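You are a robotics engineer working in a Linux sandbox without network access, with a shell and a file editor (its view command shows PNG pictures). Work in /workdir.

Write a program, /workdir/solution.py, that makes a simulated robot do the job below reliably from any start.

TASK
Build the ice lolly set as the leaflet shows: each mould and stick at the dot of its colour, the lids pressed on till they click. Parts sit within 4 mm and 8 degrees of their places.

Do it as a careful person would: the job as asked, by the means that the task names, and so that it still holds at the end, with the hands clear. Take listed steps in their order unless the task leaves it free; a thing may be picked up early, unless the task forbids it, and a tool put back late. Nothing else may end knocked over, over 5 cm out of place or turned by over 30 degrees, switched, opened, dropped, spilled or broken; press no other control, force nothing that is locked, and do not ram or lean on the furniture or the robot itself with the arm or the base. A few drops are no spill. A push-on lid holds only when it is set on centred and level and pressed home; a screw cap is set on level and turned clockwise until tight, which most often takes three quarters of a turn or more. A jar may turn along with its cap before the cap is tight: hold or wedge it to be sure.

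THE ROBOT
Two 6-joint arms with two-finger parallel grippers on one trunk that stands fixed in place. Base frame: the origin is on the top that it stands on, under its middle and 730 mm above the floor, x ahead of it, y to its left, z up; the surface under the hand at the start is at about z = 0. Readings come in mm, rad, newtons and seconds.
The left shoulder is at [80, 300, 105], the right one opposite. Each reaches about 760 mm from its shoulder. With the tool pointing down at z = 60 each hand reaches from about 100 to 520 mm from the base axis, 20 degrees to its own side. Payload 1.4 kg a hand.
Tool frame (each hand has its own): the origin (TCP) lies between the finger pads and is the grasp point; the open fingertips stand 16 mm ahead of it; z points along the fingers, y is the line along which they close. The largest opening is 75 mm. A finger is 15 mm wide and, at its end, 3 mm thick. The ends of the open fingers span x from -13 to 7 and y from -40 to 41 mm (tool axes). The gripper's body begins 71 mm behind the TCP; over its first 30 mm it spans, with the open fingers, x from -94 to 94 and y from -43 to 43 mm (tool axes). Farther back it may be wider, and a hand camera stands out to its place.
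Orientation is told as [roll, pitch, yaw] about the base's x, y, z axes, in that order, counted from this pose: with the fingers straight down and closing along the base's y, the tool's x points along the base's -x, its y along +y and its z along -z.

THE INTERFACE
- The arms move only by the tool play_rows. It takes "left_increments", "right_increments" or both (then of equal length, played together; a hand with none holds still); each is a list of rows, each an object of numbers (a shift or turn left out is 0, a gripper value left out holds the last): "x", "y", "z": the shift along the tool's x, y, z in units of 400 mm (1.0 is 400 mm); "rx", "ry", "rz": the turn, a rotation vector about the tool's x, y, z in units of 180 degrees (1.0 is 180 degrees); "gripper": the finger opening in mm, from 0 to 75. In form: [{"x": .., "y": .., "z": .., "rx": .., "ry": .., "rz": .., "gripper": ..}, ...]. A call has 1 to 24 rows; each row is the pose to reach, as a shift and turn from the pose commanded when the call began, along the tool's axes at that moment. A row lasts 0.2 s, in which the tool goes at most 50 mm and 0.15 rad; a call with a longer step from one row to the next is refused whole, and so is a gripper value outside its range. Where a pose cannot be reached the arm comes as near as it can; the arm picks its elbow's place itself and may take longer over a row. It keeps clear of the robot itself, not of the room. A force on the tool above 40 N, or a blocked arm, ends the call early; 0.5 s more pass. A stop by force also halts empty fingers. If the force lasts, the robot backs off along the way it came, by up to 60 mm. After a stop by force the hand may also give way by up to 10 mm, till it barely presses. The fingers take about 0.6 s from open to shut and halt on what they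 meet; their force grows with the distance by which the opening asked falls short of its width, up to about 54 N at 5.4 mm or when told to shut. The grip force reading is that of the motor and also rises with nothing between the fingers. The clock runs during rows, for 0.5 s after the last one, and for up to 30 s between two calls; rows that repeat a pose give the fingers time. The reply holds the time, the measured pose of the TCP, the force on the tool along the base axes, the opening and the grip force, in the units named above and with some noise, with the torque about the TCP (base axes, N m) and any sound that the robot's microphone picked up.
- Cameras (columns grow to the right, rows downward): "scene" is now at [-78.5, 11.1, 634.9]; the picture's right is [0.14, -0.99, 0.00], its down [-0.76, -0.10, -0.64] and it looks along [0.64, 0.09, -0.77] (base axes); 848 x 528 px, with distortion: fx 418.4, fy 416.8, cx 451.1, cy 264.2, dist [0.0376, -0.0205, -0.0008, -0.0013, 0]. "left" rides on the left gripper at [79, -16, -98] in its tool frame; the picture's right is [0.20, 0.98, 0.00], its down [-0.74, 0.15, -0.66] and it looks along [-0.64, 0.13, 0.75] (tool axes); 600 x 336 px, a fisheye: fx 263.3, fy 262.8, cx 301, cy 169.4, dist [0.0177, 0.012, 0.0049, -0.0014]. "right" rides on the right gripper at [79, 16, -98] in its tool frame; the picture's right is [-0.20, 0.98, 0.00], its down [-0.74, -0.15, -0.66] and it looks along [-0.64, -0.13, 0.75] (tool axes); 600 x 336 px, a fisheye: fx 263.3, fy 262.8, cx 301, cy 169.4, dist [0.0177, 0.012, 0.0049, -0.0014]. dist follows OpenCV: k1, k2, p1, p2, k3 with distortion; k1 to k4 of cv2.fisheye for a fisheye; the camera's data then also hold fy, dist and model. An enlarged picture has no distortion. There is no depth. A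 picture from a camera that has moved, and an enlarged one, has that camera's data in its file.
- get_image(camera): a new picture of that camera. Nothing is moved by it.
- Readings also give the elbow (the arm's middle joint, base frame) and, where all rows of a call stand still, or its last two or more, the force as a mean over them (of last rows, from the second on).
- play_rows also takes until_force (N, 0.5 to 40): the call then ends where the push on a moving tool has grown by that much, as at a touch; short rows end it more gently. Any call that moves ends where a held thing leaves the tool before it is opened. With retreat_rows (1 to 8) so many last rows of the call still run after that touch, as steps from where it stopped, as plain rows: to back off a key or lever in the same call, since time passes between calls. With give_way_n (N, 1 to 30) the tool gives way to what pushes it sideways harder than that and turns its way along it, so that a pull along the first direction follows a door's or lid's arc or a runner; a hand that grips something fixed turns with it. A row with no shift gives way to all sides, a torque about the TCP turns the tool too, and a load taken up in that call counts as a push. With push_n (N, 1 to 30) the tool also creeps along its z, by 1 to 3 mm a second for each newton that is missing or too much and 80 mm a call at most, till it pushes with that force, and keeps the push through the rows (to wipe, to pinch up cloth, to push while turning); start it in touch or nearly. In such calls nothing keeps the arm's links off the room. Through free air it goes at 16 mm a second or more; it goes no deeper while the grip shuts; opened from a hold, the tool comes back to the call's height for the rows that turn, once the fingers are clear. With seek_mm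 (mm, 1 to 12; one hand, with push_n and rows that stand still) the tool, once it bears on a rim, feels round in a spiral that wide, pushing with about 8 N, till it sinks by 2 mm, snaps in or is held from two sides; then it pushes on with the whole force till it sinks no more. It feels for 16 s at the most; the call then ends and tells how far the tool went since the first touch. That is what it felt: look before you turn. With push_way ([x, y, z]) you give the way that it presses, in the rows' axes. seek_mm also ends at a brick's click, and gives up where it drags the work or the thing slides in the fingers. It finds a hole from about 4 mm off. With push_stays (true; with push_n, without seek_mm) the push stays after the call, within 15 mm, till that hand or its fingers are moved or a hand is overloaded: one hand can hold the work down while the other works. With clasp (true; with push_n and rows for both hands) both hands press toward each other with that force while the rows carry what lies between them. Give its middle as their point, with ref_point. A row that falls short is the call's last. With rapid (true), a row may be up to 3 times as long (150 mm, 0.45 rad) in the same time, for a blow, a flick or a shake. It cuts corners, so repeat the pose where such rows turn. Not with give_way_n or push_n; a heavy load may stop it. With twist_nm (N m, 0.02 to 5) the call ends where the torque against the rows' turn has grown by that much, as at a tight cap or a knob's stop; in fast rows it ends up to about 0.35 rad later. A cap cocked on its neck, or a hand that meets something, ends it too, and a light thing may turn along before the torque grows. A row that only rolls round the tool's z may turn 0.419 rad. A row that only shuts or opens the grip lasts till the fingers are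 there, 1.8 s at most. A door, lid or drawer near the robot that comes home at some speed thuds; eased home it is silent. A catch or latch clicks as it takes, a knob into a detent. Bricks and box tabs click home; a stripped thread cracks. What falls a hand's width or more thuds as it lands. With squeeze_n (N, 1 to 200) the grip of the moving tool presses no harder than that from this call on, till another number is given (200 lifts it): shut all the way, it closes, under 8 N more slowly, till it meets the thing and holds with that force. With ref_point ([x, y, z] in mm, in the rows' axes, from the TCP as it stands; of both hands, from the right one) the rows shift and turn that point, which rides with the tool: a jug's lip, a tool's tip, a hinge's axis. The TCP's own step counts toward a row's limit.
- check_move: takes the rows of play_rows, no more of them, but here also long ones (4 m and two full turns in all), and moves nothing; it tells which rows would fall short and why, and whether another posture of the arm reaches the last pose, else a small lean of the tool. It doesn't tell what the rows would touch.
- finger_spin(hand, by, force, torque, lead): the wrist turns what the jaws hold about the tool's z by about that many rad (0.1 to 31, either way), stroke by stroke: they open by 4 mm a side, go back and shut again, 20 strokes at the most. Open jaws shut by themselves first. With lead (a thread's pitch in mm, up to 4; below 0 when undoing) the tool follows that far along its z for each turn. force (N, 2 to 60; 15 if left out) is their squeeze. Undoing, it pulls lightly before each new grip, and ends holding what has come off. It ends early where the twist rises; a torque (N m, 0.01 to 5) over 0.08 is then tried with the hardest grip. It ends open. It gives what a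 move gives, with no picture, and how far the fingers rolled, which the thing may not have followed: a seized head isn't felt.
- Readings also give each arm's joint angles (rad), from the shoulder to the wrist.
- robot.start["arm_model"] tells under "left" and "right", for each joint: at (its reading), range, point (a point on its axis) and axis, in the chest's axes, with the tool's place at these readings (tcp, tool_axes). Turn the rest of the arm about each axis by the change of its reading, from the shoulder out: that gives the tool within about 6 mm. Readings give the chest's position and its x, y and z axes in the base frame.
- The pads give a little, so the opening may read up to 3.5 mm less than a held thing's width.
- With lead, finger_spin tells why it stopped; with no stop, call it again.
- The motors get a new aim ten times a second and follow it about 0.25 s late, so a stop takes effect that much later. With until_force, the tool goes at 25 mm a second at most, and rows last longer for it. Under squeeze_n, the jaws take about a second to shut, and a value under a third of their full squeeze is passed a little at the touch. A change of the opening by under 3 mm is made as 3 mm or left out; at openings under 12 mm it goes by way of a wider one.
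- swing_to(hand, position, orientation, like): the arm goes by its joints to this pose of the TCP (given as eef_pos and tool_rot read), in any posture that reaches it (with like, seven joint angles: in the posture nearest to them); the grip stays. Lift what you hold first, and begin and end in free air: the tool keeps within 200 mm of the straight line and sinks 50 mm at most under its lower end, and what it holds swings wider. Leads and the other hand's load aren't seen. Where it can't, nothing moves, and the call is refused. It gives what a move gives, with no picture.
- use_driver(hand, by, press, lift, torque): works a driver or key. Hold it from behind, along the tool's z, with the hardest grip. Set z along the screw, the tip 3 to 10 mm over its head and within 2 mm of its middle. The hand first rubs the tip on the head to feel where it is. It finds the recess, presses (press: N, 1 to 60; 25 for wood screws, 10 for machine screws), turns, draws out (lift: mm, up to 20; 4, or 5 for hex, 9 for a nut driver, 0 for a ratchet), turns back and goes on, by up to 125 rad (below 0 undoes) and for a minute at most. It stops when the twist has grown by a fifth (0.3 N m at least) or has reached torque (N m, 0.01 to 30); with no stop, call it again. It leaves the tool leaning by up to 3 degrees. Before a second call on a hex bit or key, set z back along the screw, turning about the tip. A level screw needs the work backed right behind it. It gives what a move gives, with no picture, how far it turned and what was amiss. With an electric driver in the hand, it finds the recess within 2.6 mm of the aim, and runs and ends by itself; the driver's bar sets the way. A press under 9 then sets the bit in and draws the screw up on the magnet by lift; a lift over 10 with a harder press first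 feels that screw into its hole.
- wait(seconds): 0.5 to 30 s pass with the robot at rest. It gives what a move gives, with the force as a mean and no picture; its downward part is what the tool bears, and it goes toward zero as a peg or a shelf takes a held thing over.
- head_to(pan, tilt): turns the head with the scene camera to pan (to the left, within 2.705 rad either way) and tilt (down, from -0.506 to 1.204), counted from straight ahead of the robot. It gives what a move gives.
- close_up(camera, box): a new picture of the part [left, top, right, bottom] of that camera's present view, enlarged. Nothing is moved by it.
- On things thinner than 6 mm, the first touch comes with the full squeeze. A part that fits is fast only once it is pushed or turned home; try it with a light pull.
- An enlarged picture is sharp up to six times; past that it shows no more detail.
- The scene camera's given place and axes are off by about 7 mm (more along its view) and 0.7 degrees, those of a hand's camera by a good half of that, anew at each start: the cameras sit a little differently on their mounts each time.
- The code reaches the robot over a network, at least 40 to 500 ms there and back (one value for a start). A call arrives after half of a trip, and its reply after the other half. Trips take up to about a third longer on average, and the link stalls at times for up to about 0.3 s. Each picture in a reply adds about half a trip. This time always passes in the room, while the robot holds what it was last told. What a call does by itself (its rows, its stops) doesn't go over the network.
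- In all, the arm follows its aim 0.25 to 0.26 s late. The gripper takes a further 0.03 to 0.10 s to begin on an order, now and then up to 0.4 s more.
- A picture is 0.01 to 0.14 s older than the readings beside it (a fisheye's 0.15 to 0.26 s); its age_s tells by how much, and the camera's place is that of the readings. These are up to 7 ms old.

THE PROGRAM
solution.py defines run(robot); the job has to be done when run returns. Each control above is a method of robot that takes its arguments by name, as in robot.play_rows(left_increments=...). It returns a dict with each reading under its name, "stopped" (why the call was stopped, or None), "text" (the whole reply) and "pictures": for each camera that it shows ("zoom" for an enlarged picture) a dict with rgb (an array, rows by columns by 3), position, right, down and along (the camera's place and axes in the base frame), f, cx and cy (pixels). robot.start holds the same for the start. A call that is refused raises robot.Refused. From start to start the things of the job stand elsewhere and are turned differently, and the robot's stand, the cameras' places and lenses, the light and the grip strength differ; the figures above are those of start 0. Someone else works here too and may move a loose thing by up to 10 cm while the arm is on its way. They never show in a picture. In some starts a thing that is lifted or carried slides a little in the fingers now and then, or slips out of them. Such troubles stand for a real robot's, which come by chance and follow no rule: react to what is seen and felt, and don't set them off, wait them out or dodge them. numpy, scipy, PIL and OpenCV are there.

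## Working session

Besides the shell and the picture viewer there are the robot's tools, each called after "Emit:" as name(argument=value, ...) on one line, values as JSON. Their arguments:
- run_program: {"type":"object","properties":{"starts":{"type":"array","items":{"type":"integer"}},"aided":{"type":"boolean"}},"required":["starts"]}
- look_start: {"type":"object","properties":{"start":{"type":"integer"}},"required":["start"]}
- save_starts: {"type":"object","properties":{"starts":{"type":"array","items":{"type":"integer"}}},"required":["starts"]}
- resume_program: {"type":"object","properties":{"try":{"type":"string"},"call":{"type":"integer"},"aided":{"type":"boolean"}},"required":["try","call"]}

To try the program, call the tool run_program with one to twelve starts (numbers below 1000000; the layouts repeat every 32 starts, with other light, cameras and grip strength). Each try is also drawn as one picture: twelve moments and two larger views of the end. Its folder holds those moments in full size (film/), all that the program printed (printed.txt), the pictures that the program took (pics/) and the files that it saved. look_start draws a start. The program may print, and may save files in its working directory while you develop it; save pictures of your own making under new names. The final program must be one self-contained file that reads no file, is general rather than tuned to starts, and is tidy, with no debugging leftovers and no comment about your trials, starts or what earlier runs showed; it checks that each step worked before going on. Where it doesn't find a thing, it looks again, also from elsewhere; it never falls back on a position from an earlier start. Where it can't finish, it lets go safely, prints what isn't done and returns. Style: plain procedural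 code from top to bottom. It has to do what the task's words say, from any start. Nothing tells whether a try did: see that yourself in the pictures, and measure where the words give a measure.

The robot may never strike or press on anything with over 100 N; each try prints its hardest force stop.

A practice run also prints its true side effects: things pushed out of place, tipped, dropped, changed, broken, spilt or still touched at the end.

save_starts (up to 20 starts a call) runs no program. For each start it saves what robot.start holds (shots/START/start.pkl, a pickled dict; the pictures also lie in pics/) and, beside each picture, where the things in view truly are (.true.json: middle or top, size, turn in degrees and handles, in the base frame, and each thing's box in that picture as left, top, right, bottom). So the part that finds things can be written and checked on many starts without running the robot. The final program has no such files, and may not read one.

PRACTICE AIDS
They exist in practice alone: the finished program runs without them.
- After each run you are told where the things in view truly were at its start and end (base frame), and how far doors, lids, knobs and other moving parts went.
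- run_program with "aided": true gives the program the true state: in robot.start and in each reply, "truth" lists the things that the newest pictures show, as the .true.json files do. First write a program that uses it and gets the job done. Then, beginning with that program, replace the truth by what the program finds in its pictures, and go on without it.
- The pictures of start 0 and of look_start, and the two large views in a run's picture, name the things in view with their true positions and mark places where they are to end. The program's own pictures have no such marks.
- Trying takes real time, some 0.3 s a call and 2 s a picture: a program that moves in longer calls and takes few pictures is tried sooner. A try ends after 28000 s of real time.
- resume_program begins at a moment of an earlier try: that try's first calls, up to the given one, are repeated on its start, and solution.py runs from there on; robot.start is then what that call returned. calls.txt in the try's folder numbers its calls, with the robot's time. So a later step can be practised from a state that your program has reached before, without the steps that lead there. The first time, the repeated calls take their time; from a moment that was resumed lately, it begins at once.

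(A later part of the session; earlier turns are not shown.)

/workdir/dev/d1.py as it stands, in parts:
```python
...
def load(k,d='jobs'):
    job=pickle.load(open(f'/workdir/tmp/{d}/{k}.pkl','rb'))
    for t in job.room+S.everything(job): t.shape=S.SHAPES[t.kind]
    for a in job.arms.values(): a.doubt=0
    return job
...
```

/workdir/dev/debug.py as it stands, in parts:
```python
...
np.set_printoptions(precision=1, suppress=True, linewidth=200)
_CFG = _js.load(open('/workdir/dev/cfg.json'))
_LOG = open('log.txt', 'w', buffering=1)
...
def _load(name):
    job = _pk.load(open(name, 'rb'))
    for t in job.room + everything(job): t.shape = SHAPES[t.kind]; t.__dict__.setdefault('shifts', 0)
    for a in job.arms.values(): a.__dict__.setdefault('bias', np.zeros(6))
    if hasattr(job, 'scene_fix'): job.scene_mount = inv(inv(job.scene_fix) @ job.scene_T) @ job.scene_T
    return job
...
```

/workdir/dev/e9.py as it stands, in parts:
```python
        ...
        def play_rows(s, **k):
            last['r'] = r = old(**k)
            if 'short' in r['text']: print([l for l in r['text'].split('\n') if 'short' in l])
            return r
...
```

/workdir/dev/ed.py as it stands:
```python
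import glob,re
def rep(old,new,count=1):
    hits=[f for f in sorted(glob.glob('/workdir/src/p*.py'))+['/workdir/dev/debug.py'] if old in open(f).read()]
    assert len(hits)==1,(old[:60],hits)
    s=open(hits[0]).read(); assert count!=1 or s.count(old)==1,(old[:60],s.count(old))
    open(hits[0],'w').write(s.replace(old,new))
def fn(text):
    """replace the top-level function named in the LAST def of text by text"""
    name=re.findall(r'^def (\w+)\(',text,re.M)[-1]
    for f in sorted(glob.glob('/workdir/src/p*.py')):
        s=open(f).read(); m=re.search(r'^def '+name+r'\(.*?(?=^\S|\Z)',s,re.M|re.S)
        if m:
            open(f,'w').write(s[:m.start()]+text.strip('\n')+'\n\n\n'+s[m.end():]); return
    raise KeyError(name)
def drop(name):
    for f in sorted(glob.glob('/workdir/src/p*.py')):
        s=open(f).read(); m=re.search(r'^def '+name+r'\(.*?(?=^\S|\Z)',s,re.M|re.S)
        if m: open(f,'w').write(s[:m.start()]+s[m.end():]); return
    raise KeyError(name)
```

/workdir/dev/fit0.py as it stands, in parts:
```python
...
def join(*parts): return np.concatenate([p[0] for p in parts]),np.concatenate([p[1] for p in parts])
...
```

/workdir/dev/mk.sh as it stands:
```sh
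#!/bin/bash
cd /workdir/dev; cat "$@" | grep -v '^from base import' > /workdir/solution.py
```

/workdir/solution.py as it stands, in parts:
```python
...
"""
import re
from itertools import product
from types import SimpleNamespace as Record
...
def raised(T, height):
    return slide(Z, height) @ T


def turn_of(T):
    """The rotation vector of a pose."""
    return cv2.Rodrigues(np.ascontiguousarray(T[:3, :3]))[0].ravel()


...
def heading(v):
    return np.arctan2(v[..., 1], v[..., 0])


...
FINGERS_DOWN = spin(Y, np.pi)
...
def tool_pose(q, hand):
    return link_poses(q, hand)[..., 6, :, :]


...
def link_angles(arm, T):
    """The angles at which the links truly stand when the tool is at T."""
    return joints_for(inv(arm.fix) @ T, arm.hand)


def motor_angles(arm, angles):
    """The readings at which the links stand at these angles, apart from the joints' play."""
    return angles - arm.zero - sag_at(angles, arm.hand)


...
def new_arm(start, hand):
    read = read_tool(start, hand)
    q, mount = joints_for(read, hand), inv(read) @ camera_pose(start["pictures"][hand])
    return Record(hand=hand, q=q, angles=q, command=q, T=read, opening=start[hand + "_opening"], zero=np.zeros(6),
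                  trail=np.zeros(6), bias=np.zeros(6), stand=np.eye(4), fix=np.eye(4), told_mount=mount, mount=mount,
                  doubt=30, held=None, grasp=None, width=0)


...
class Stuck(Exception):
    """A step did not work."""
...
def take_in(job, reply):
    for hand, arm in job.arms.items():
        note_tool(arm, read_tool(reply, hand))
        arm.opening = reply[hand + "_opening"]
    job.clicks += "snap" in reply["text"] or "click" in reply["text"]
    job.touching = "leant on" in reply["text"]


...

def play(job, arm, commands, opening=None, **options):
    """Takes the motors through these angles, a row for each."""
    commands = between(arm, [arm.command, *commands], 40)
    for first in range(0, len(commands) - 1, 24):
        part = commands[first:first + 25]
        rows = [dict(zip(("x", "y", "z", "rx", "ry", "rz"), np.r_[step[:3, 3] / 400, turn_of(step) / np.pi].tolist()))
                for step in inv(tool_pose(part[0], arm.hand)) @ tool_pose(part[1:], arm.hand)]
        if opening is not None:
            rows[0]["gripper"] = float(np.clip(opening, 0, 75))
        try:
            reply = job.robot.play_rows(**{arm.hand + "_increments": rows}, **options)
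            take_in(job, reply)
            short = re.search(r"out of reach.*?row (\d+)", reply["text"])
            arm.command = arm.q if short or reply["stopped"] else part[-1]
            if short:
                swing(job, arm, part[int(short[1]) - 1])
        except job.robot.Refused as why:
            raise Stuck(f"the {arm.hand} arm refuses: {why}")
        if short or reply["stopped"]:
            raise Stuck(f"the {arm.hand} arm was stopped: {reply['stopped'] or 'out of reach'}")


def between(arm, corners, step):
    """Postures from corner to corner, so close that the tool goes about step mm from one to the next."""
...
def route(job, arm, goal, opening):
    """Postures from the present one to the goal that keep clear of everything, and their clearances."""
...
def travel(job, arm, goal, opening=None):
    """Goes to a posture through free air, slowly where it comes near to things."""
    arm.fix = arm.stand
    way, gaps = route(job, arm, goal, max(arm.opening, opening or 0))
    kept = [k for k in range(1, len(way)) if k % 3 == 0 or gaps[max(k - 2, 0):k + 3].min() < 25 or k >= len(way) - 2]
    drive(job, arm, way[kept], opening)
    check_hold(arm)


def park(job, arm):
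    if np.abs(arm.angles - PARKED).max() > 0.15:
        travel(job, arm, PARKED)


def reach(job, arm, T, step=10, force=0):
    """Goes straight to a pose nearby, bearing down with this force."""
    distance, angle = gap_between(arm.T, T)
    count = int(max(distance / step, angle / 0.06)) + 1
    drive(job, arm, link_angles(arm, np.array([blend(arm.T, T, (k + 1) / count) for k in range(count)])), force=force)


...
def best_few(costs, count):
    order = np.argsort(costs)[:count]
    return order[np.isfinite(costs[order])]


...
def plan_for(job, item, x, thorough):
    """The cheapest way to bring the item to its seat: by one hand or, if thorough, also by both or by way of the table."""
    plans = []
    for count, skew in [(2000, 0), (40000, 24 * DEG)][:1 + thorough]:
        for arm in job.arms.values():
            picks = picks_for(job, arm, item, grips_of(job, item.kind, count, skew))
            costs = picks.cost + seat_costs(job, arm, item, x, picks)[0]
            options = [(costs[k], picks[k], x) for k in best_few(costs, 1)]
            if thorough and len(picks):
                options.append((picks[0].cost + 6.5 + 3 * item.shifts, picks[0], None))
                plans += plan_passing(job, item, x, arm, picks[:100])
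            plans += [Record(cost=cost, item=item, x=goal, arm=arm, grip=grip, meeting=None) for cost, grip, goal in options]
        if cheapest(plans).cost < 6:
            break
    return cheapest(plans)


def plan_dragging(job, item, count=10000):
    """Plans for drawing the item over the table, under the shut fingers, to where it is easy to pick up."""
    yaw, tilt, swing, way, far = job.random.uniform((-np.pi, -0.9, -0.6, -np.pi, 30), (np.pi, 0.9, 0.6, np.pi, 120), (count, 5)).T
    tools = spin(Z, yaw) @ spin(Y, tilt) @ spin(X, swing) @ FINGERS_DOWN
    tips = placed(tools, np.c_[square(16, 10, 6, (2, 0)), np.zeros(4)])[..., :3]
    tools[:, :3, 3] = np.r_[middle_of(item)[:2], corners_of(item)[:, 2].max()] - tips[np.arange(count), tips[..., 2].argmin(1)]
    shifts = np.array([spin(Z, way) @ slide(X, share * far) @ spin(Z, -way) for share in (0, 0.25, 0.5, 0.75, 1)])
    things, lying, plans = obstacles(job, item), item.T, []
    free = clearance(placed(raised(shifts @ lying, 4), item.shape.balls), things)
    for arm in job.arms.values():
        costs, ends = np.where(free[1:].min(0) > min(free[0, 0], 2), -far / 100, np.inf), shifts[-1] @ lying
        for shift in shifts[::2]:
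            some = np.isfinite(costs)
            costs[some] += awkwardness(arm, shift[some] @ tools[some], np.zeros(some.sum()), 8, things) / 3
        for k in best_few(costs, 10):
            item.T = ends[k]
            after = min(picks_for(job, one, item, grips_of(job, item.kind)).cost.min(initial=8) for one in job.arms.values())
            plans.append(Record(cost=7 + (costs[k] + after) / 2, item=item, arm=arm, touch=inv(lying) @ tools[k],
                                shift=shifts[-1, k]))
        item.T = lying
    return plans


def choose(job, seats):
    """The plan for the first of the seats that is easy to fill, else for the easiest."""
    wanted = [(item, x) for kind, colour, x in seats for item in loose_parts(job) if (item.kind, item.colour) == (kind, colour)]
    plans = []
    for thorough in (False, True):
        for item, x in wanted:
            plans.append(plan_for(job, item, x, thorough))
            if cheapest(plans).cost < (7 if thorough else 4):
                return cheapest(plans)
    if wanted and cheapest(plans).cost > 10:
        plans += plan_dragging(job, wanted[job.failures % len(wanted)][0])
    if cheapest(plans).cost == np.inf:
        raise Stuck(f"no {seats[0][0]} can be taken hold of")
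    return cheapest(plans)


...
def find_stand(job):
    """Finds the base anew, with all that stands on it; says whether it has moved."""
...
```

```bash
cd /workdir/dev; cat > ch8.py <<'E'
from ed import *
fn('''
def swing(job, arm):
    """Rows count from the commanded pose, which a stop leaves unknown. This commands it outright, where that can be done."""
    T = tool_pose(arm.command, arm.hand) @ inv(FINGERS_DOWN)
    turn = np.array([np.arctan2(T[2, 1], T[2, 2]), -np.arcsin(T[2, 0]), heading(T[:3, 0])])
    with suppress(job.robot.Refused):
        take_in(job, job.robot.swing_to(hand=arm.hand, position=T[:3, 3].tolist(), orientation=turn.tolist()))
        arm.astray = False


def rows_for(arm, commands):
    return [dict(zip(("x", "y", "z", "rx", "ry", "rz"), np.r_[step[:3, 3] / 400, turn_of(step) / np.pi].tolist()))
            for step in inv(tool_pose(arm.command, arm.hand)) @ tool_pose(commands, arm.hand)]


def allowed(job, arm, T):
    """Whether the robot lets the tool go to this pose, as it keeps clear of itself."""
    rows = rows_for(arm, motor_angles(arm, link_angles(arm, T))[None])
    return "no clear posture" not in job.robot.check_move(**{arm.hand + "_increments": rows})["text"]
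'''.replace('def allowed','def  allowed').replace('def rows_for','def  rows_for'))
rep('def  allowed','def allowed'); rep('def  rows_for','def rows_for')
fn('''
def play(job, arm, commands, opening=None, **options):
    """Takes the motors through these angles, a row for each."""
    commands = between(arm, [arm.command, *commands], 40)[1:]
    for part in np.split(commands, range(24, len(commands), 24)):
        rows = rows_for(arm, part)
        if opening is not None:
            rows[0]["gripper"] = float(np.clip(opening, 0, 75))
        try:
            reply = job.robot.play_rows(**{arm.hand + "_increments": rows}, **options)
        except job.robot.Refused as why:
            raise Stuck(f"the {arm.hand} arm refuses: {why}")
        take_in(job, reply)
        if reply["stopped"] or "out of reach" in reply["text"]:
            arm.command, arm.astray = arm.q, True
            raise Stuck(f"the {arm.hand} arm was stopped: {reply['stopped'] or 'out of reach'}")
        arm.command = part[-1]
''')
rep('''    arm.fix = arm.stand
    way, gaps = route(''','''    if arm.astray:
        swing(job, arm)
    arm.fix = arm.stand
    way, gaps = route(''')
rep('doubt=30, held=None','doubt=30, astray=False, held=None')
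rep('import re\n','from contextlib import suppress\n')
rep('''        for k in best_few(costs, 10):
            item.T = ends[k]''','''        for k in [k for k in best_few(costs, 40) if allowed(job, arm, raised(tools[k], -15))][:10]:
            item.T = ends[k]''')
rep('''        plans += plan_dragging(''','''        park_both(job)
        plans += plan_dragging(''')
rep('''        for arm in job.arms.values():
            park(job, arm)
        find_stand(job)''','''        park_both(job)
        find_stand(job)''')
rep('''def reach(job, arm, T, step''','''def park_both(job):
    for arm in job.arms.values():
        park(job, arm)


def reach(job, arm, T, step''')
rep("a.__dict__.setdefault('bias', np.zeros(6))","a.__dict__.setdefault('astray', False)")
rep("_CFG = _js.load(open('/workdir/dev/cfg.json'))","_CFG = _js.loads('''CFGTEXT''')")
E
python3 ch8.py; grep -n "re\.\(search\|find\|match\)" ../src/*.py; cat > b.sh <<'E'
#!/bin/bash
cd /workdir; echo "${1:-{\}}" > dev/cfg.json; python3 - <<'P'
import glob,ast
s=''.join(open(f).read() for f in sorted(glob.glob('src/p*.py')))+open('dev/debug.py').read().replace('CFGTEXT',open('dev/cfg.json').read().strip())
ast.parse(s); open('solution.py','w').write(s)
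P
cat dev/cfg.json
E
./b.sh '{"resume":"/workdir/runs/036_start1/job_557.pkl","until":"stick"}'
```

```text
{"resume":"/workdir/runs/036_start1/job_557.pkl","until":"stick"}
```

Emit:
resume_program(try="036_start1", call=557)

```text
start 1: the program ran to its end; ended at 679 s after 64 calls; force stops 0; side effects: none; picture: runs/042_start1/film.png
truly, at the start (base frame, mm): lolly stand base middle [331.0, 42.0, 13.0], turned -79.0 degrees; end frame middle [370.0, -266.0, 43.0], turned 0.0 degrees; end frame middle [435.0, -266.0, 43.0], turned 0.0 degrees; mould deck middle [340.0, -170.0, 24.0], turned 0.0 degrees; lolly mould middle [360.0, 466.0, 38.0], turned -90.0 degrees; lolly stick middle [393.0, 344.0, 58.0], turned 0.0 degrees; lolly mould middle [527.0, 409.0, 38.0], turned -147.0 degrees; lolly stick middle [287.0, 344.0, 58.0], turned 0.0 degrees; lolly mould middle [280.0, 500.0, 38.0], turned -67.0 degrees; lolly stick middle [449.0, 344.0, 58.0], turned 0.0 degrees; lolly mould middle [394.0, 418.0, 47.0], turned 0.0 degrees; lolly stick middle [341.0, 344.0, 58.0], turned 0.0 degrees; lolly mould middle [233.0, 489.0, 11.0], turned -89.0 degrees; lolly stick middle [233.0, 344.0, 58.0], turned 0.0 degrees; lolly filler middle [281.0, -351.0, 32.0], turned 62.0 degrees; drip lid middle [282.0, 291.0, 17.0], turned -12.0 degrees
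truly, at the end (base frame, mm): lolly stand base middle [331.0, 42.0, 13.0], turned -79.0 degrees; end frame middle [305.0, 171.0, 46.0], turned 101.0 degrees; end frame middle [357.0, -88.0, 46.0], turned 101.0 degrees; mould deck middle [332.0, 41.0, 65.0], turned -79.0 degrees; lolly mould middle [312.0, 140.0, 50.0], turned -79.0 degrees; lolly stick middle [395.0, 344.0, 58.0], turned 0.0 degrees; lolly mould middle [320.0, 101.0, 50.0], turned 101.0 degrees; lolly stick middle [287.0, 344.0, 58.0], turned 0.0 degrees; lolly mould middle [328.0, 60.0, 50.0], turned -79.0 degrees; lolly stick middle [449.0, 344.0, 58.0], turned 0.0 degrees; lolly mould middle [336.0, 21.0, 50.0], turned -79.0 degrees; lolly stick middle [341.0, 344.0, 58.0], turned 0.0 degrees; lolly mould middle [343.0, -18.0, 50.0], turned -79.0 degrees; lolly stick middle [233.0, 344.0, 58.0], turned 0.0 degrees; lolly filler middle [281.0, -351.0, 32.0], turned 62.0 degrees; drip lid middle [320.0, 101.0, 89.0], turned 102.0 degrees
seated 13 calls 621 real 58
```

```bash
cd /workdir; cut -c1-220 runs/042_start1/log.txt | head -70
```

```text
[558 0s 3r]     route left 34 gaps 35 35 80 [ 0.  -0.6  1.2  1.4  0.   0. ]
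[569 610s 8r] PLAN DRAG white lid [154.7 316.    7.5] yaw -218.0 tilt 0.0 m 1.00/164 right 8.215064519722029 [ 13.1 -93.5] [-34.9  72.2 -59.8]
[569 610s 8r]     route right 97 gaps 77 16 16 [1.3 1.  0.8 0.6 0.6 0.2]
[572 622s 10r]     settle (3, 2) x 1 z 67.6 left [ 0.9 -0.4  1.6] 0.3deg F [-0.2 -0.3 -0.1]
[574 622s 11r]   look come_to hand [ 1.7  0.6 -4.4  0.1 -0.   0.1] | [-0.2 -0.7  0.5  0.1  0.6 -0. ] | lid 0.88/342
[575 623s 12r]     settle (1.5, 3) x 1 z 55.0 left [ 0.9 -0.6  0.2] 0.2deg F [2.2 6.6 0.2]
[578 626s 13r]     settle (1.2, 3) x 3 z 36.0 left [ 0.7 -1.3 -0.5] 0.3deg F [3.5 9.2 0.4]
[581 629s 15r]     press 3 moved [ 0.2 -2.  -2.9] high None clicks 4
[586 637s 21r]   look leave hand [ 0.5 -0.5 -1.4 -0.  -0.1 -0.1] | [-2.7  0.   0.1  0.5  0.5 16.6] | lid 0.93/448
[587 637s 23r] PLAN white lid [165.  221.6   7.6] yaw -201.4 tilt 0.6 m 0.93/448 x -100 left cost 5.7 skew 0 tilt 12 ['28 [ 0.   0.6 22.6] [ 0.  -0.2 -1. ]'] 
[587 637s 23r]     route right 78 gaps 44 44 77 [ 0.  -0.6  1.2  1.4  0.   0. ]
[589 645s 26r]     route left 61 gaps 80 12 12 [-1.2 -0.3  2.4  1.2  0.1 -0.8]
[591 651s 29r]     settle (3, 2) x 1 z 59.7 left [ 1.6 -0.1 -0.6] 0.4deg F [-1.  -1.5  1.3]
[593 651s 30r]   look come_to hand [ 1.  -2.1 -1.1 -0.  -0.  -0. ] | [-0.2  0.   0.2 -0.3 -0.5 -0.1] | lid 0.93/226
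[594 652s 31r]     settle (1.5, 3) x 1 z 46.8 left [ 0.8 -0.1 -0.5] 0.2deg F [ 0.4 -1.9  1.4]
[595 654s 31r]     settle (1.1, 4) x 1 z 22.8 left [ 0.9 -0.1  0.4] 0.2deg F [-0.7 -1.1  1.1]
[596 655s 32r]     fingers 0 45 -> 26.9 42.2
[599 657s 35r]   look see_held hand [ 1.2 -1.4  0.2 -0.1 -0.   0. ] | [ 1.  -1.3  0.1 -0.3  0.1 -0.1] | lid 0.85/157
[599 657s 35r]     route left 74 gaps 12 12 20 [-0.4  0.3  1.5  1.5 -0.1  0.6]
[603 664s 42r]   stand [-0.  -0.1  0.  -0.   0.  -0. ] 0.53
[605 664s 44r]   look aim hand [-0.1 -1.3 -0.1 -0.3 -0.4  0.2] | [-0.2  0.   0.4 -0.1 -0.5 -0. ] [-0.2  0.3  0.   0.  -0.   0.1] [-0.  -0.3  0.1  0.1  0.2 -0.4] [ 0.3 -0.5 -0.1 -0.6  0.3  0.1] | lid 0.82/240 base 0.60/57
[606 666s 45r]     settle (2, 2) x 1 z 122.2 left [ 0.1 -0.4  1.1] 0.2deg F [-1.   1.1  1. ]
[607 667s 45r]     settle (1.2, 3) x 1 z 113.2 left [ 0.1 -0.4  0.5] 0.1deg F [ 3.1 -1.2  1. ]
[609 667s 47r]   look aim hand [-0.2  0.6 -0.4  0.1  0.1  0.3] | [-0.   0.   0.  -0.1 -0.3 -0.2] [ 0.1  0.1  0.   0.  -0.   0.1] [ 0.  -0.1  0.   0.   0.  -0. ] [ 0.  -0.   0.   0.   0.1  0. ] | lid 0.86/140 base 0.61/58
[612 670s 49r]     settle (0.6, 7) x 3 z 110.2 left [-0.1  0.1 -0.1] 0.2deg F [-3.3  1.1 -1.5]
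[615 673s 52r]     press 8 moved [-0.6  0.2  0.2] high 1.5 clicks 4
[616 675s 54r]    TEXT ['heard: snap']
[617 676s 55r]     press 22 moved [ 1.3  0.2 -1.2] high 0.3 clicks 5
[618 678s 55r]     fingers 37.0 -> 37.0 0.0
[621 679s 58r]   look place hand [-0.2 -0.2 -0.4  0.   0.1 -0.1] | [-0.4 -0.2  1.   0.4  0.1 -0.1] | lid 0.94/259 mould 0.35/52
[621 679s 58r] PLACED white lid [312.5 143.2  89.5] yaw -77.5 tilt 0.4 m 0.94/259 off [0.6 0.2 1. ]
[621 679s 58r] END NoneType: None

[621 679s 58r] PRINT seated 13 calls 621 real 58
```

```bash
cd /workdir/dev; ./b.sh '{}'
```

```text
{}
```

Emit:
run_program(starts=[64,66,67,68,69,70,71,75])

```text
start 64: the program ran to its end; ended at 867 s after 737 calls; force stops 0; side effects: none; picture: runs/043_start64/film.png
truly, at the start (base frame, mm): lolly stand base middle [322.0, 51.0, 13.0], turned -81.0 degrees; end frame middle [370.0, -266.0, 43.0], turned 0.0 degrees; end frame middle [435.0, -266.0, 43.0], turned 0.0 degrees; mould deck middle [340.0, -170.0, 24.0], turned 0.0 degrees; lolly mould middle [379.0, 516.0, 38.0], turned 46.0 degrees; lolly stick middle [393.0, 344.0, 58.0], turned 0.0 degrees; lolly mould middle [540.0, 356.0, 11.0], turned 164.0 degrees; lolly stick middle [287.0, 344.0, 58.0], turned 0.0 degrees; lolly mould middle [295.0, 473.0, 38.0], turned -112.0 degrees; lolly stick middle [449.0, 344.0, 58.0], turned 0.0 degrees; lolly mould middle [394.0, 418.0, 47.0], turned 0.0 degrees; lolly stick middle [341.0, 344.0, 58.0], turned 0.0 degrees; lolly mould middle [208.0, 483.0, 38.0], turned -105.0 degrees; lolly stick middle [233.0, 344.0, 58.0], turned 0.0 degrees; lolly filler middle [392.0, -364.0, 32.0], turned -83.0 degrees; drip lid middle [286.0, 266.0, 17.0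], turned 0.0 degrees
truly, at the end (base frame, mm): lolly stand base middle [322.0, 51.0, 13.0], turned -81.0 degrees; end frame middle [343.0, -79.0, 46.0], turned 99.0 degrees; end frame middle [301.0, 181.0, 46.0], turned 99.0 degrees; mould deck middle [323.0, 50.0, 65.0], turned -81.0 degrees; lolly mould middle [307.0, 149.0, 50.0], turned -81.0 degrees; lolly stick middle [307.0, 149.0, 85.0], turned -80.0 degrees; lolly mould middle [313.0, 109.0, 50.0], turned 99.0 degrees; lolly stick middle [314.0, 109.0, 85.0], turned -80.0 degrees; lolly mould middle [320.0, 70.0, 50.0], turned 99.0 degrees; lolly stick middle [320.0, 70.0, 85.0], turned -80.0 degrees; lolly mould middle [326.0, 30.0, 50.0], turned -81.0 degrees; lolly stick middle [326.0, 30.0, 85.0], turned -82.0 degrees; lolly mould middle [332.0, -9.0, 50.0], turned 99.0 degrees; lolly stick middle [332.0, -9.0, 85.0], turned -81.0 degrees; lolly filler middle [339.0, -50.0, 66.0], turned 95.0 degrees; drip lid middle [326.0, 30.0, 89.0], turned -81.0 degrees
Trying again: the purple stick is not in its place
The set is built.
seated 19 calls 737 real 788

start 66: the program ran to its end; ended at 896 s after 752 calls; force stops 0; side effects: none; picture: runs/043_start66/film.png
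truly, at the start (base frame, mm): lolly stand base middle [386.0, -3.0, 13.0], turned -89.0 degrees; end frame middle [410.0, -310.0, 43.0], turned 0.0 degrees; end frame middle [475.0, -311.0, 43.0], turned 0.0 degrees; mould deck middle [380.0, -214.0, 24.0], turned 0.0 degrees; lolly mould middle [390.0, 368.0, 47.0], turned 0.0 degrees; lolly stick middle [443.0, 294.0, 58.0], turned 0.0 degrees; lolly mould middle [535.0, 438.0, 38.0], turned 162.0 degrees; lolly stick middle [337.0, 294.0, 58.0], turned 0.0 degrees; lolly mould middle [366.0, 466.0, 38.0], turned -159.0 degrees; lolly stick middle [499.0, 294.0, 58.0], turned 0.0 degrees; lolly mould middle [441.0, 437.0, 38.0], turned -73.0 degrees; lolly stick middle [391.0, 294.0, 58.0], turned 0.0 degrees; lolly mould middle [228.0, 401.0, 38.0], turned 149.0 degrees; lolly stick middle [283.0, 294.0, 58.0], turned 0.0 degrees; lolly filler middle [192.0, -365.0, 32.0], turned -11.0 degrees; drip lid middle [336.0, 216.0, 17.0], turned 0.0 degrees
truly, at the end (base frame, mm): lolly stand base middle [386.0, -3.0, 13.0], turned -89.0 degrees; end frame middle [384.0, 129.0, 46.0], turned 91.0 degrees; end frame middle [388.0, -135.0, 46.0], turned 91.0 degrees; mould deck middle [387.0, -3.0, 65.0], turned -89.0 degrees; lolly mould middle [386.0, 96.0, 50.0], turned -89.0 degrees; lolly stick middle [386.0, 97.0, 85.0], turned -88.0 degrees; lolly mould middle [386.0, 57.0, 50.0], turned 91.0 degrees; lolly stick middle [386.0, 57.0, 85.0], turned -89.0 degrees; lolly mould middle [387.0, 17.0, 50.0], turned 91.0 degrees; lolly stick middle [387.0, 17.0, 85.0], turned -89.0 degrees; lolly mould middle [387.0, -24.0, 50.0], turned -89.0 degrees; lolly stick middle [388.0, -23.0, 85.0], turned -89.0 degrees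; lolly mould middle [388.0, -63.0, 50.0], turned 91.0 degrees; lolly stick middle [388.0, -63.0, 85.0], turned -86.0 degrees; lolly filler middle [388.0, -106.0, 66.0], turned -100.0 degrees; drip lid middle [387.0, -24.0, 89.0], turned -90.0 degrees
Trying again: the orange stick has moved
The set is built.
seated 19 calls 752 real 811

start 67: the program ran to its end; ended at 837 s after 746 calls; force stops 0; side effects: none; picture: runs/043_start67/film.png
truly, at the start (base frame, mm): lolly stand base middle [373.0, -4.0, 13.0], turned -93.0 degrees; end frame middle [371.0, -357.0, 43.0], turned -18.0 degrees; end frame middle [433.0, -377.0, 43.0], turned -18.0 degrees; mould deck middle [372.0, -256.0, 24.0], turned -18.0 degrees; lolly mould middle [390.0, 368.0, 47.0], turned 0.0 degrees; lolly stick middle [443.0, 294.0, 58.0], turned 0.0 degrees; lolly mould middle [593.0, 366.0, 38.0], turned -46.0 degrees; lolly stick middle [337.0, 294.0, 58.0], turned 0.0 degrees; lolly mould middle [355.0, 467.0, 38.0], turned -18.0 degrees; lolly stick middle [499.0, 294.0, 58.0], turned 0.0 degrees; lolly mould middle [444.0, 368.0, 47.0], turned 0.0 degrees; lolly stick middle [391.0, 294.0, 58.0], turned 0.0 degrees; lolly mould middle [289.0, 431.0, 38.0], turned -36.0 degrees; lolly stick middle [283.0, 294.0, 58.0], turned 0.0 degrees; lolly filler middle [653.0, -282.0, 32.0], turned -179.0 degrees; drip lid middle [336.0, 216.0, 17.0], turned 0.0 degrees
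truly, at the end (base frame, mm): lolly stand base middle [373.0, -4.0, 13.0], turned -93.0 degrees; end frame middle [366.0, -136.0, 46.0], turned 87.0 degrees; end frame middle [379.0, 128.0, 46.0], turned 87.0 degrees; mould deck middle [373.0, -3.0, 65.0], turned -93.0 degrees; lolly mould middle [377.0, 97.0, 50.0], turned -93.0 degrees; lolly stick middle [377.0, 97.0, 85.0], turned -92.0 degrees; lolly mould middle [375.0, 57.0, 50.0], turned -93.0 degrees; lolly stick middle [375.0, 57.0, 85.0], turned -93.0 degrees; lolly mould middle [373.0, 17.0, 50.0], turned -93.0 degrees; lolly stick middle [374.0, 17.0, 85.0], turned -92.0 degrees; lolly mould middle [371.0, -23.0, 50.0], turned -93.0 degrees; lolly stick middle [371.0, -23.0, 85.0], turned -92.0 degrees; lolly mould middle [370.0, -63.0, 50.0], turned -93.0 degrees; lolly stick middle [370.0, -63.0, 85.0], turned -90.0 degrees; lolly filler middle [369.0, -104.0, 66.0], turned -113.0 degrees; drip lid middle [370.0, -63.0, 89.0], turned -94.0 degrees
Trying again: the white lid is not where it was
The set is built.
seated 19 calls 746 real 763

start 68: the program ran to its end; ended at 902 s after 748 calls; force stops 0; side effects: none; picture: runs/043_start68/film.png
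truly, at the start (base frame, mm): lolly stand base middle [382.0, -1.0, 13.0], turned -92.0 degrees; end frame middle [379.0, -353.0, 43.0], turned -17.0 degrees; end frame middle [441.0, -372.0, 43.0], turned -17.0 degrees; mould deck middle [379.0, -252.0, 24.0], turned -17.0 degrees; lolly mould middle [390.0, 368.0, 47.0], turned 0.0 degrees; lolly stick middle [443.0, 294.0, 58.0], turned 0.0 degrees; lolly mould middle [505.0, 421.0, 38.0], turned -13.0 degrees; lolly stick middle [337.0, 294.0, 58.0], turned 0.0 degrees; lolly mould middle [336.0, 368.0, 47.0], turned 0.0 degrees; lolly stick middle [499.0, 294.0, 58.0], turned 0.0 degrees; lolly mould middle [444.0, 368.0, 47.0], turned 0.0 degrees; lolly stick middle [391.0, 294.0, 58.0], turned 0.0 degrees; lolly mould middle [241.0, 352.0, 38.0], turned -10.0 degrees; lolly stick middle [283.0, 294.0, 58.0], turned 0.0 degrees; lolly filler middle [474.0, -90.0, 32.0], turned 110.0 degrees; drip lid middle [336.0, 216.0, 17.0], turned 0.0 degrees
truly, at the end (base frame, mm): lolly stand base middle [295.0, -2.0, 13.0], turned -95.0 degrees; end frame middle [307.0, 129.0, 46.0], turned 85.0 degrees; end frame middle [282.0, -134.0, 46.0], turned 85.0 degrees; mould deck middle [294.0, -2.0, 65.0], turned -95.0 degrees; lolly mould middle [304.0, 98.0, 50.0], turned -95.0 degrees; lolly stick middle [303.0, 98.0, 85.0], turned -94.0 degrees; lolly mould middle [300.0, 58.0, 50.0], turned -95.0 degrees; lolly stick middle [300.0, 58.0, 85.0], turned -95.0 degrees; lolly mould middle [296.0, 18.0, 50.0], turned -95.0 degrees; lolly stick middle [296.0, 18.0, 85.0], turned -95.0 degrees; lolly mould middle [293.0, -22.0, 50.0], turned -95.0 degrees; lolly stick middle [292.0, -22.0, 85.0], turned -95.0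 degrees; lolly mould middle [289.0, -61.0, 50.0], turned -95.0 degrees; lolly stick middle [289.0, -61.0, 85.0], turned -95.0 degrees; lolly filler middle [285.0, -103.0, 66.0], turned -165.0 degrees; drip lid middle [293.0, -22.0, 89.0], turned -96.0 degrees
Trying again: the purple stick is not in its place
The set is built.
seated 19 calls 748 real 791

start 69: the program ran to its end; ended at 668 s after 608 calls; force stops 0; side effects: none; picture: runs/043_start69/film.png
truly, at the start (base frame, mm): lolly stand base middle [379.0, -19.0, 13.0], turned -97.0 degrees; end frame middle [387.0, -332.0, 43.0], turned -3.0 degrees; end frame middle [452.0, -336.0, 43.0], turned -3.0 degrees; mould deck middle [363.0, -235.0, 24.0], turned -3.0 degrees; lolly mould middle [388.0, 436.0, 38.0], turned -54.0 degrees; lolly stick middle [443.0, 294.0, 58.0], turned 0.0 degrees; lolly mould middle [519.0, 438.0, 19.0], turned 11.0 degrees; lolly stick middle [337.0, 294.0, 58.0], turned 0.0 degrees; lolly mould middle [336.0, 368.0, 47.0], turned 0.0 degrees; lolly stick middle [499.0, 294.0, 58.0], turned 0.0 degrees; lolly mould middle [444.0, 368.0, 47.0], turned 0.0 degrees; lolly stick middle [391.0, 294.0, 58.0], turned 0.0 degrees; lolly mould middle [220.0, 347.0, 38.0], turned -8.0 degrees; lolly stick middle [283.0, 294.0, 58.0], turned 0.0 degrees; lolly filler middle [483.0, -59.0, 32.0], turned 13.0 degrees; drip lid middle [336.0, 216.0, 17.0], turned 0.0 degrees
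truly, at the end (base frame, mm): lolly stand base middle [292.0, -188.0, 13.0], turned -81.0 degrees; end frame middle [271.0, -56.0, 46.0], turned 99.0 degrees; end frame middle [292.0, -418.0, 13.0], turned 25.0 degrees; mould deck middle [174.0, -272.0, 34.0], turned -66.0 degrees; lolly mould middle [159.0, -173.0, 24.0], turned 108.0 degrees; lolly stick middle [314.0, -193.0, 102.0], turned -42.0 degrees; lolly mould middle [169.0, -210.0, 26.0], turned -70.0 degrees; lolly stick middle [236.0, -122.0, 124.0], turned -42.0 degrees; lolly mould middle [169.0, -252.0, 34.0], turned -66.0 degrees; lolly stick middle [353.0, -229.0, 91.0], turned -42.0 degrees; lolly mould middle [189.0, -289.0, 36.0], turned -72.0 degrees; lolly stick middle [275.0, -157.0, 113.0], turned -42.0 degrees; lolly mould middle [194.0, -329.0, 36.0], turned -73.0 degrees; lolly stick middle [197.0, -86.0, 136.0], turned -42.0 degrees; lolly filler middle [483.0, -59.0, 32.0], turned 13.0 degrees; drip lid middle [152.0, -301.0, 33.0], turned -72.0 degrees
Trying again: the stand is not to be seen
Trying again: the stand is not to be seen
Trying again: the stand is not to be seen
Trying again: the stand is not to be seen
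Trying again: the stand is not to be seen
Trying again: the stand is not to be seen
Trying again: the stand is not to be seen
Trying again: the stand is not to be seen
Giving up: the stand is not to be seen
Not in place: orange stick, pink filler, purple stick (not found), yellow stick (not found), red stick (not found), green stick (not found)
seated 13 calls 608 real 659

start 70: the program ran to its end; ended at 921 s after 689 calls; force stops 0; side effects: none; picture: runs/043_start70/film.png
truly, at the start (base frame, mm): lolly stand base middle [329.0, 48.0, 13.0], turned -90.0 degrees; end frame middle [370.0, -266.0, 43.0], turned 0.0 degrees; end frame middle [435.0, -266.0, 43.0], turned 0.0 degrees; mould deck middle [340.0, -170.0, 24.0], turned 0.0 degrees; lolly mould middle [340.0, 418.0, 47.0], turned 0.0 degrees; lolly stick middle [393.0, 344.0, 58.0], turned 0.0 degrees; lolly mould middle [490.0, 471.0, 38.0], turned 23.0 degrees; lolly stick middle [287.0, 344.0, 58.0], turned 0.0 degrees; lolly mould middle [305.0, 486.0, 11.0], turned 172.0 degrees; lolly stick middle [449.0, 344.0, 58.0], turned 0.0 degrees; lolly mould middle [372.0, 476.0, 38.0], turned 113.0 degrees; lolly stick middle [341.0, 344.0, 58.0], turned 0.0 degrees; lolly mould middle [157.0, 443.0, 19.0], turned 90.0 degrees; lolly stick middle [233.0, 344.0, 58.0], turned 0.0 degrees; lolly filler middle [393.0, -368.0, 32.0], turned -95.0 degrees; drip lid middle [286.0, 266.0, 17.0], turned 0.0 degrees
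truly, at the end (base frame, mm): lolly stand base middle [329.0, 48.0, 13.0], turned -90.0 degrees; end frame middle [329.0, 180.0, 46.0], turned 90.0 degrees; end frame middle [330.0, -84.0, 46.0], turned 90.0 degrees; mould deck middle [330.0, 48.0, 65.0], turned -90.0 degrees; lolly mould middle [330.0, 148.0, 50.0], turned -90.0 degrees; lolly stick middle [329.0, 148.0, 85.0], turned -89.0 degrees; lolly mould middle [330.0, 108.0, 50.0], turned -90.0 degrees; lolly stick middle [330.0, 108.0, 85.0], turned -89.0 degrees; lolly mould middle [330.0, 67.0, 50.0], turned 90.0 degrees; lolly stick middle [330.0, 67.0, 85.0], turned -89.0 degrees; lolly mould middle [330.0, 27.0, 50.0], turned 90.0 degrees; lolly stick middle [330.0, 27.0, 85.0], turned -89.0 degrees; lolly mould middle [330.0, -12.0, 50.0], turned -90.0 degrees; lolly stick middle [330.0, -12.0, 85.0], turned -94.0 degrees; lolly filler middle [331.0, -54.0, 66.0], turned -26.0 degrees; drip lid middle [330.0, 27.0, 89.0], turned -90.0 degrees
The set is built.
seated 19 calls 689 real 792

start 71: the program ran to its end; ended at 1427 s after 1170 calls; force stops 0; side effects: none; picture: runs/043_start71/film.png
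truly, at the start (base frame, mm): lolly stand base middle [412.0, 4.0, 13.0], turned -89.0 degrees; end frame middle [401.0, -314.0, 43.0], turned 6.0 degrees; end frame middle [465.0, -307.0, 43.0], turned 6.0 degrees; mould deck middle [361.0, -221.0, 24.0], turned 6.0 degrees; lolly mould middle [392.0, 466.0, 38.0], turned -142.0 degrees; lolly stick middle [430.0, 291.0, 58.0], turned 2.0 degrees; lolly mould middle [567.0, 373.0, 38.0], turned -14.0 degrees; lolly stick middle [324.0, 288.0, 58.0], turned 2.0 degrees; lolly mould middle [312.0, 412.0, 38.0], turned 175.0 degrees; lolly stick middle [486.0, 293.0, 58.0], turned 2.0 degrees; lolly mould middle [429.0, 365.0, 47.0], turned 2.0 degrees; lolly stick middle [378.0, 290.0, 58.0], turned 2.0 degrees; lolly mould middle [238.0, 410.0, 38.0], turned 147.0 degrees; lolly stick middle [270.0, 287.0, 58.0], turned 2.0 degrees; lolly filler middle [346.0, -342.0, 41.0], turned -21.0 degrees; drip lid middle [325.0, 210.0, 17.0], turned 2.0 degrees
truly, at the end (base frame, mm): lolly stand base middle [412.0, 4.0, 13.0], turned -89.0 degrees; end frame middle [409.0, 136.0, 46.0], turned 91.0 degrees; end frame middle [414.0, -128.0, 46.0], turned 91.0 degrees; mould deck middle [412.0, 3.0, 65.0], turned -89.0 degrees; lolly mould middle [410.0, 103.0, 50.0], turned 91.0 degrees; lolly stick middle [410.0, 103.0, 85.0], turned -88.0 degrees; lolly mould middle [411.0, 63.0, 50.0], turned -89.0 degrees; lolly stick middle [412.0, 63.0, 85.0], turned -89.0 degrees; lolly mould middle [412.0, 23.0, 50.0], turned 91.0 degrees; lolly stick middle [412.0, 23.0, 85.0], turned -88.0 degrees; lolly mould middle [413.0, -17.0, 50.0], turned -89.0 degrees; lolly stick middle [413.0, -17.0, 85.0], turned -88.0 degrees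; lolly mould middle [413.0, -57.0, 50.0], turned 91.0 degrees; lolly stick middle [413.0, -57.0, 85.0], turned -85.0 degrees; lolly filler middle [414.0, -99.0, 66.0], turned 148.0 degrees; drip lid middle [413.0, -57.0, 89.0], turned -89.0 degrees
Trying again: the left arm was stopped: stopped in row 22 (left hand): the arm was blocked; the commanded pose is now the measured one
Trying again: the right arm was stopped: stopped in row 24 (right hand): the arm was blocked (hand on something outside); the commanded pose is now the measured one
Trying again: the left camera does not make out the white lid
Trying again: the hands are in each other's way
Trying again: the white lid does not go in
Trying again: the white lid does not go in
Trying again: the white lid does not go in
The set is built.
seated 19 calls 1170 real 1301

start 75: the program ran to its end; ended at 825 s after 730 calls; force stops 0; side effects: none; picture: runs/043_start75/film.png
truly, at the start (base frame, mm): lolly stand base middle [380.0, 0.0, 13.0], turned -90.0 degrees; end frame middle [415.0, -346.0, 43.0], turned 1.0 degrees; end frame middle [480.0, -344.0, 43.0], turned 1.0 degrees; mould deck middle [382.0, -251.0, 24.0], turned 1.0 degrees; lolly mould middle [390.0, 368.0, 47.0], turned 0.0 degrees; lolly stick middle [443.0, 294.0, 58.0], turned 0.0 degrees; lolly mould middle [498.0, 368.0, 47.0], turned 0.0 degrees; lolly stick middle [337.0, 294.0, 58.0], turned 0.0 degrees; lolly mould middle [336.0, 368.0, 47.0], turned 0.0 degrees; lolly stick middle [499.0, 294.0, 58.0], turned 0.0 degrees; lolly mould middle [436.0, 441.0, 38.0], turned -33.0 degrees; lolly stick middle [391.0, 294.0, 58.0], turned 0.0 degrees; lolly mould middle [255.0, 442.0, 38.0], turned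 -33.0 degrees; lolly stick middle [283.0, 294.0, 58.0], turned 0.0 degrees; lolly filler middle [504.0, -96.0, 32.0], turned 126.0 degrees; drip lid middle [336.0, 216.0, 17.0], turned 0.0 degrees
truly, at the end (base frame, mm): lolly stand base middle [380.0, 0.0, 13.0], turned -90.0 degrees; end frame middle [380.0, 132.0, 46.0], turned 90.0 degrees; end frame middle [380.0, -132.0, 46.0], turned 90.0 degrees; mould deck middle [381.0, 0.0, 65.0], turned -90.0 degrees; lolly mould middle [381.0, 100.0, 50.0], turned -90.0 degrees; lolly stick middle [381.0, 100.0, 85.0], turned -89.0 degrees; lolly mould middle [381.0, 60.0, 50.0], turned -90.0 degrees; lolly stick middle [381.0, 60.0, 85.0], turned -89.0 degrees; lolly mould middle [381.0, 20.0, 50.0], turned -90.0 degrees; lolly stick middle [381.0, 20.0, 85.0], turned -91.0 degrees; lolly mould middle [381.0, -20.0, 50.0], turned -90.0 degrees; lolly stick middle [381.0, -20.0, 85.0], turned -89.0 degrees; lolly mould middle [381.0, -60.0, 50.0], turned -90.0 degrees; lolly stick middle [381.0, -60.0, 85.0], turned -86.0 degrees; lolly filler middle [381.0, -102.0, 66.0], turned 134.0 degrees; drip lid middle [381.0, -20.0, 89.0], turned -90.0 degrees
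The set is built.
seated 19 calls 730 real 760
```

```bash
cd /workdir; grep -n "PRINT\|FAILED\|FORGET\|TEXT" runs/043_start69/log.txt | cut -c1-200 | head -30; grep -n -B32 -m1 "PRINT" runs/043_start69/log.txt | cut -c1-220
```

```text
255:[411 452s 405r]    TEXT ['heard: snap']
277:[443 490s 444r]    TEXT ['heard: snap']
298:[473 522s 478r]    TEXT ['heard: snap']
319:[506 556s 513r]    TEXT ['heard: snap']
340:[539 588s 548r]    TEXT ['heard: snap']
355:[561 618s 584r] FAILED purple stick [374.  -34.9 183.4] yaw -95.2 tilt 13.3 m 0.54/228 off [-44.3   6.7  98.4]
356:[561 618s 584r] PRINT Trying again: the stand is not to be seen
363:[575 647s 627r] FORGET leave purple stick [165.1 -32.   49. ] yaw -52.1 tilt 0.4 m 0.03/329
364:[576 647s 627r] FORGET forget_the_gone yellow stick [385.9 289.8  58. ] yaw -0.4 tilt 0.0 m 0.98/136
365:[576 647s 627r] FORGET forget_the_gone red stick [493.9 288.9  58. ] yaw -0.4 tilt 0.0 m 0.98/155
366:[576 647s 628r] FORGET forget_the_gone green stick [438.2 289.3  58. ] yaw -0.4 tilt 0.0 m 1.00/136
368:[579 651s 632r] PRINT Trying again: the stand is not to be seen
369:[583 653s 636r] PRINT Trying again: the stand is not to be seen
370:[587 655s 640r] PRINT Trying again: the stand is not to be seen
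371:[591 657s 643r] PRINT Trying again: the stand is not to be seen
372:[595 659s 647r] PRINT Trying again: the stand is not to be seen
373:[599 661s 651r] PRINT Trying again: the stand is not to be seen
374:[603 663s 655r] PRINT Trying again: the stand is not to be seen
375:[607 665s 658r] PRINT Giving up: the stand is not to be seen
376:[608 668s 659r] PRINT Not in place: orange stick, pink filler, purple stick (not found), yellow stick (not found), red stick (not found), green stick (not found)
379:[608 668s 659r] PRINT seated 13 calls 608 real 659
324-[512 560s 519r] PLAN white lid [481.9 120.5   7.5] yaw -201.5 tilt 0.0 m 0.98/212 x -100 left cost 3.3 skew 0 tilt 15 ['48 [ 4.8  0.  21.1] [-0.3  0.  -1. ]'] 
325-[512 560s 519r]     route left 45 gaps 40 35 35 [-0.4  0.7  1.1  1.1 -0.   0. ]
326-[514 566s 521r]     settle (3, 2) x 1 z 58.1 left [ 0.8 -1.3  3.9] 0.6deg F [-2.5  1.2 -2.3]
327-[516 566s 523r]   look come_to hand [ 0.   0.3 -0.8 -0.  -0.1  0. ] | [-0.1  0.   0.1  0.2  0.   0.2] | lid 0.98/366
328-[517 567s 523r]     settle (1.5, 3) x 1 z 45.2 left [-1.2  0.2 -1.3] 0.5deg F [ 1.8 -1.3  1.5]
329-[518 568s 524r]     settle (1.1, 4) x 1 z 21.2 left [-0.5 -0.7 -1. ] 0.1deg F [0.  0.2 1. ]
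330-[519 569s 525r]     fingers 0 45 -> 46.8 50.3
331-[522 571s 528r]   look see_held hand [-0.3 -0.2  0.1 -0.  -0.  -0. ] | [ 0.3 -0.2 -0.1 -0.1  0.1 -0.1] | lid 0.78/225
332-[522 571s 529r]     route left 45 gaps 41 20 20 [-0.6  0.5  1.2  1.4 -0.2 -1.1]
333-[525 576s 535r]   stand [ 0.2 -0.1  0.   0.   0.  -0. ] 0.51
334-[527 576s 537r]   look aim hand [-0.2 -1.1 -0.3 -0.   0.1 -0.3] | [-0.4  0.1  0.5 -0.4 -0.3 -0.3] [-0.2 -1.3 -0.  -0.  -0.   0.1] [ 0.7  0.9  0.  -0.4 -0.2 -0.2] [ 0.2  1.5  0.3 -0.3  0.1  0. ] | lid 0.84/147 base 0.
335-[528 578s 537r]     settle (2, 2) x 1 z 122.6 left [-0.7 -0.1 -4.1] 0.4deg F [ 1.9 -1.   1. ]
336-[529 579s 538r]     settle (1.2, 3) x 1 z 113.6 left [ 0.3 -0.3 -1. ] 0.1deg F [ 2.5 -1.   1.8]
337-[531 579s 540r]   look aim hand [ 0.3 -0.7 -0.5  0.   0.1 -0.2] | [-0.  -0.   0.  -0.2 -0.  -0.2] [ 0.  -0.5 -0.   0.  -0.  -0. ] [-0.2  0.   0.  -0.   0.1 -0. ] [-0.1  0.1  0.   0.  -0.1  0. ] | lid 0.85/119 base 0.
338-[535 582s 543r]     settle (0.6, 7) x 4 z 110.7 left [-0.4  0.1 -0.7] 0.2deg F [ 1.3 -1.2  1.7]
339-[538 586s 546r]     press 8 moved [ 0.3 -0.2 -0.2] high 1.0 clicks 4
340-[539 588s 548r]    TEXT ['heard: snap']
341-[540 590s 549r]     press 22 moved [-0.7 -0.2 -1.7] high -0.7 clicks 5
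342-[541 591s 550r]     fingers 57.0 -> 56.9 0.0
343-[544 592s 552r]   look place hand [ 0.9  0.1  0.2 -0.1  0.  -0. ] | [-0.1 -0.   0.3 -0.   0.1 -0.9] | lid 0.98/216 mould 0.77/72
344-[544 592s 552r] PLACED white lid [384.7  75.3  88.9] yaw 81.7 tilt 0.1 m 0.98/216 off [1.1 0.7 0.3]
345-[545 592s 553r] PLAN purple stick [277.8 290.6  58. ] yaw -0.4 tilt 0.0 m 0.93/146 x 60 right cost 3.9 skew 0 tilt 64 ['10 [ 0.  -8.9 83.2] [ 0.   0.9 -0.4]'] 
346-[545 592s 553r]     route left 49 gaps 33 33 80 [ 0.  -0.6  1.2  1.4  0.   0. ]
347-[546 597s 555r]     route right 85 gaps 75 25 25 [1.1 0.7 1.1 0.2 0.4 0.2]
348-[549 605s 558r]     settle (3, 2) x 1 z 129.2 left [-0.5  1.1  1.7] 0.3deg F [1.3 1.9 2.4]
349-[551 605s 560r]   look come_to hand [-2.5  1.8 -0.1  0.  -0.1  0.1] | [-1.4 -0.6  0.2 -0.4  1.8 -7.9] | stick 0.91/261
350-[552 606s 561r]     settle (1.5, 3) x 1 z 116.4 left [-1.2  0.6  0.9] 0.3deg F [ 1.   0.5 -0.7]
351-[553 608s 561r]     settle (1.1, 4) x 1 z 92.4 left [-0.1  0.2  1.7] 0.3deg F [ 0.4 -0.2  1.4]
352-[554 609s 562r]     fingers 0 45 -> 9.4 49.7
353-[557 611s 566r]   look see_held hand [-0.4 -1.4 -2.1 -0.  -0.1  0.1] | [-1.7  0.4  1.   3.6  0.8  1.7] | stick 0.52/335
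354-[557 611s 566r]     route right 63 gaps -2 -2 21 [ 0.9 -0.1  1.9  0.5 -0.9 -0.7]
355-[561 618s 584r] FAILED purple stick [374.  -34.9 183.4] yaw -95.2 tilt 13.3 m 0.54/228 off [-44.3   6.7  98.4]
356:[561 618s 584r] PRINT Trying again: the stand is not to be seen
```

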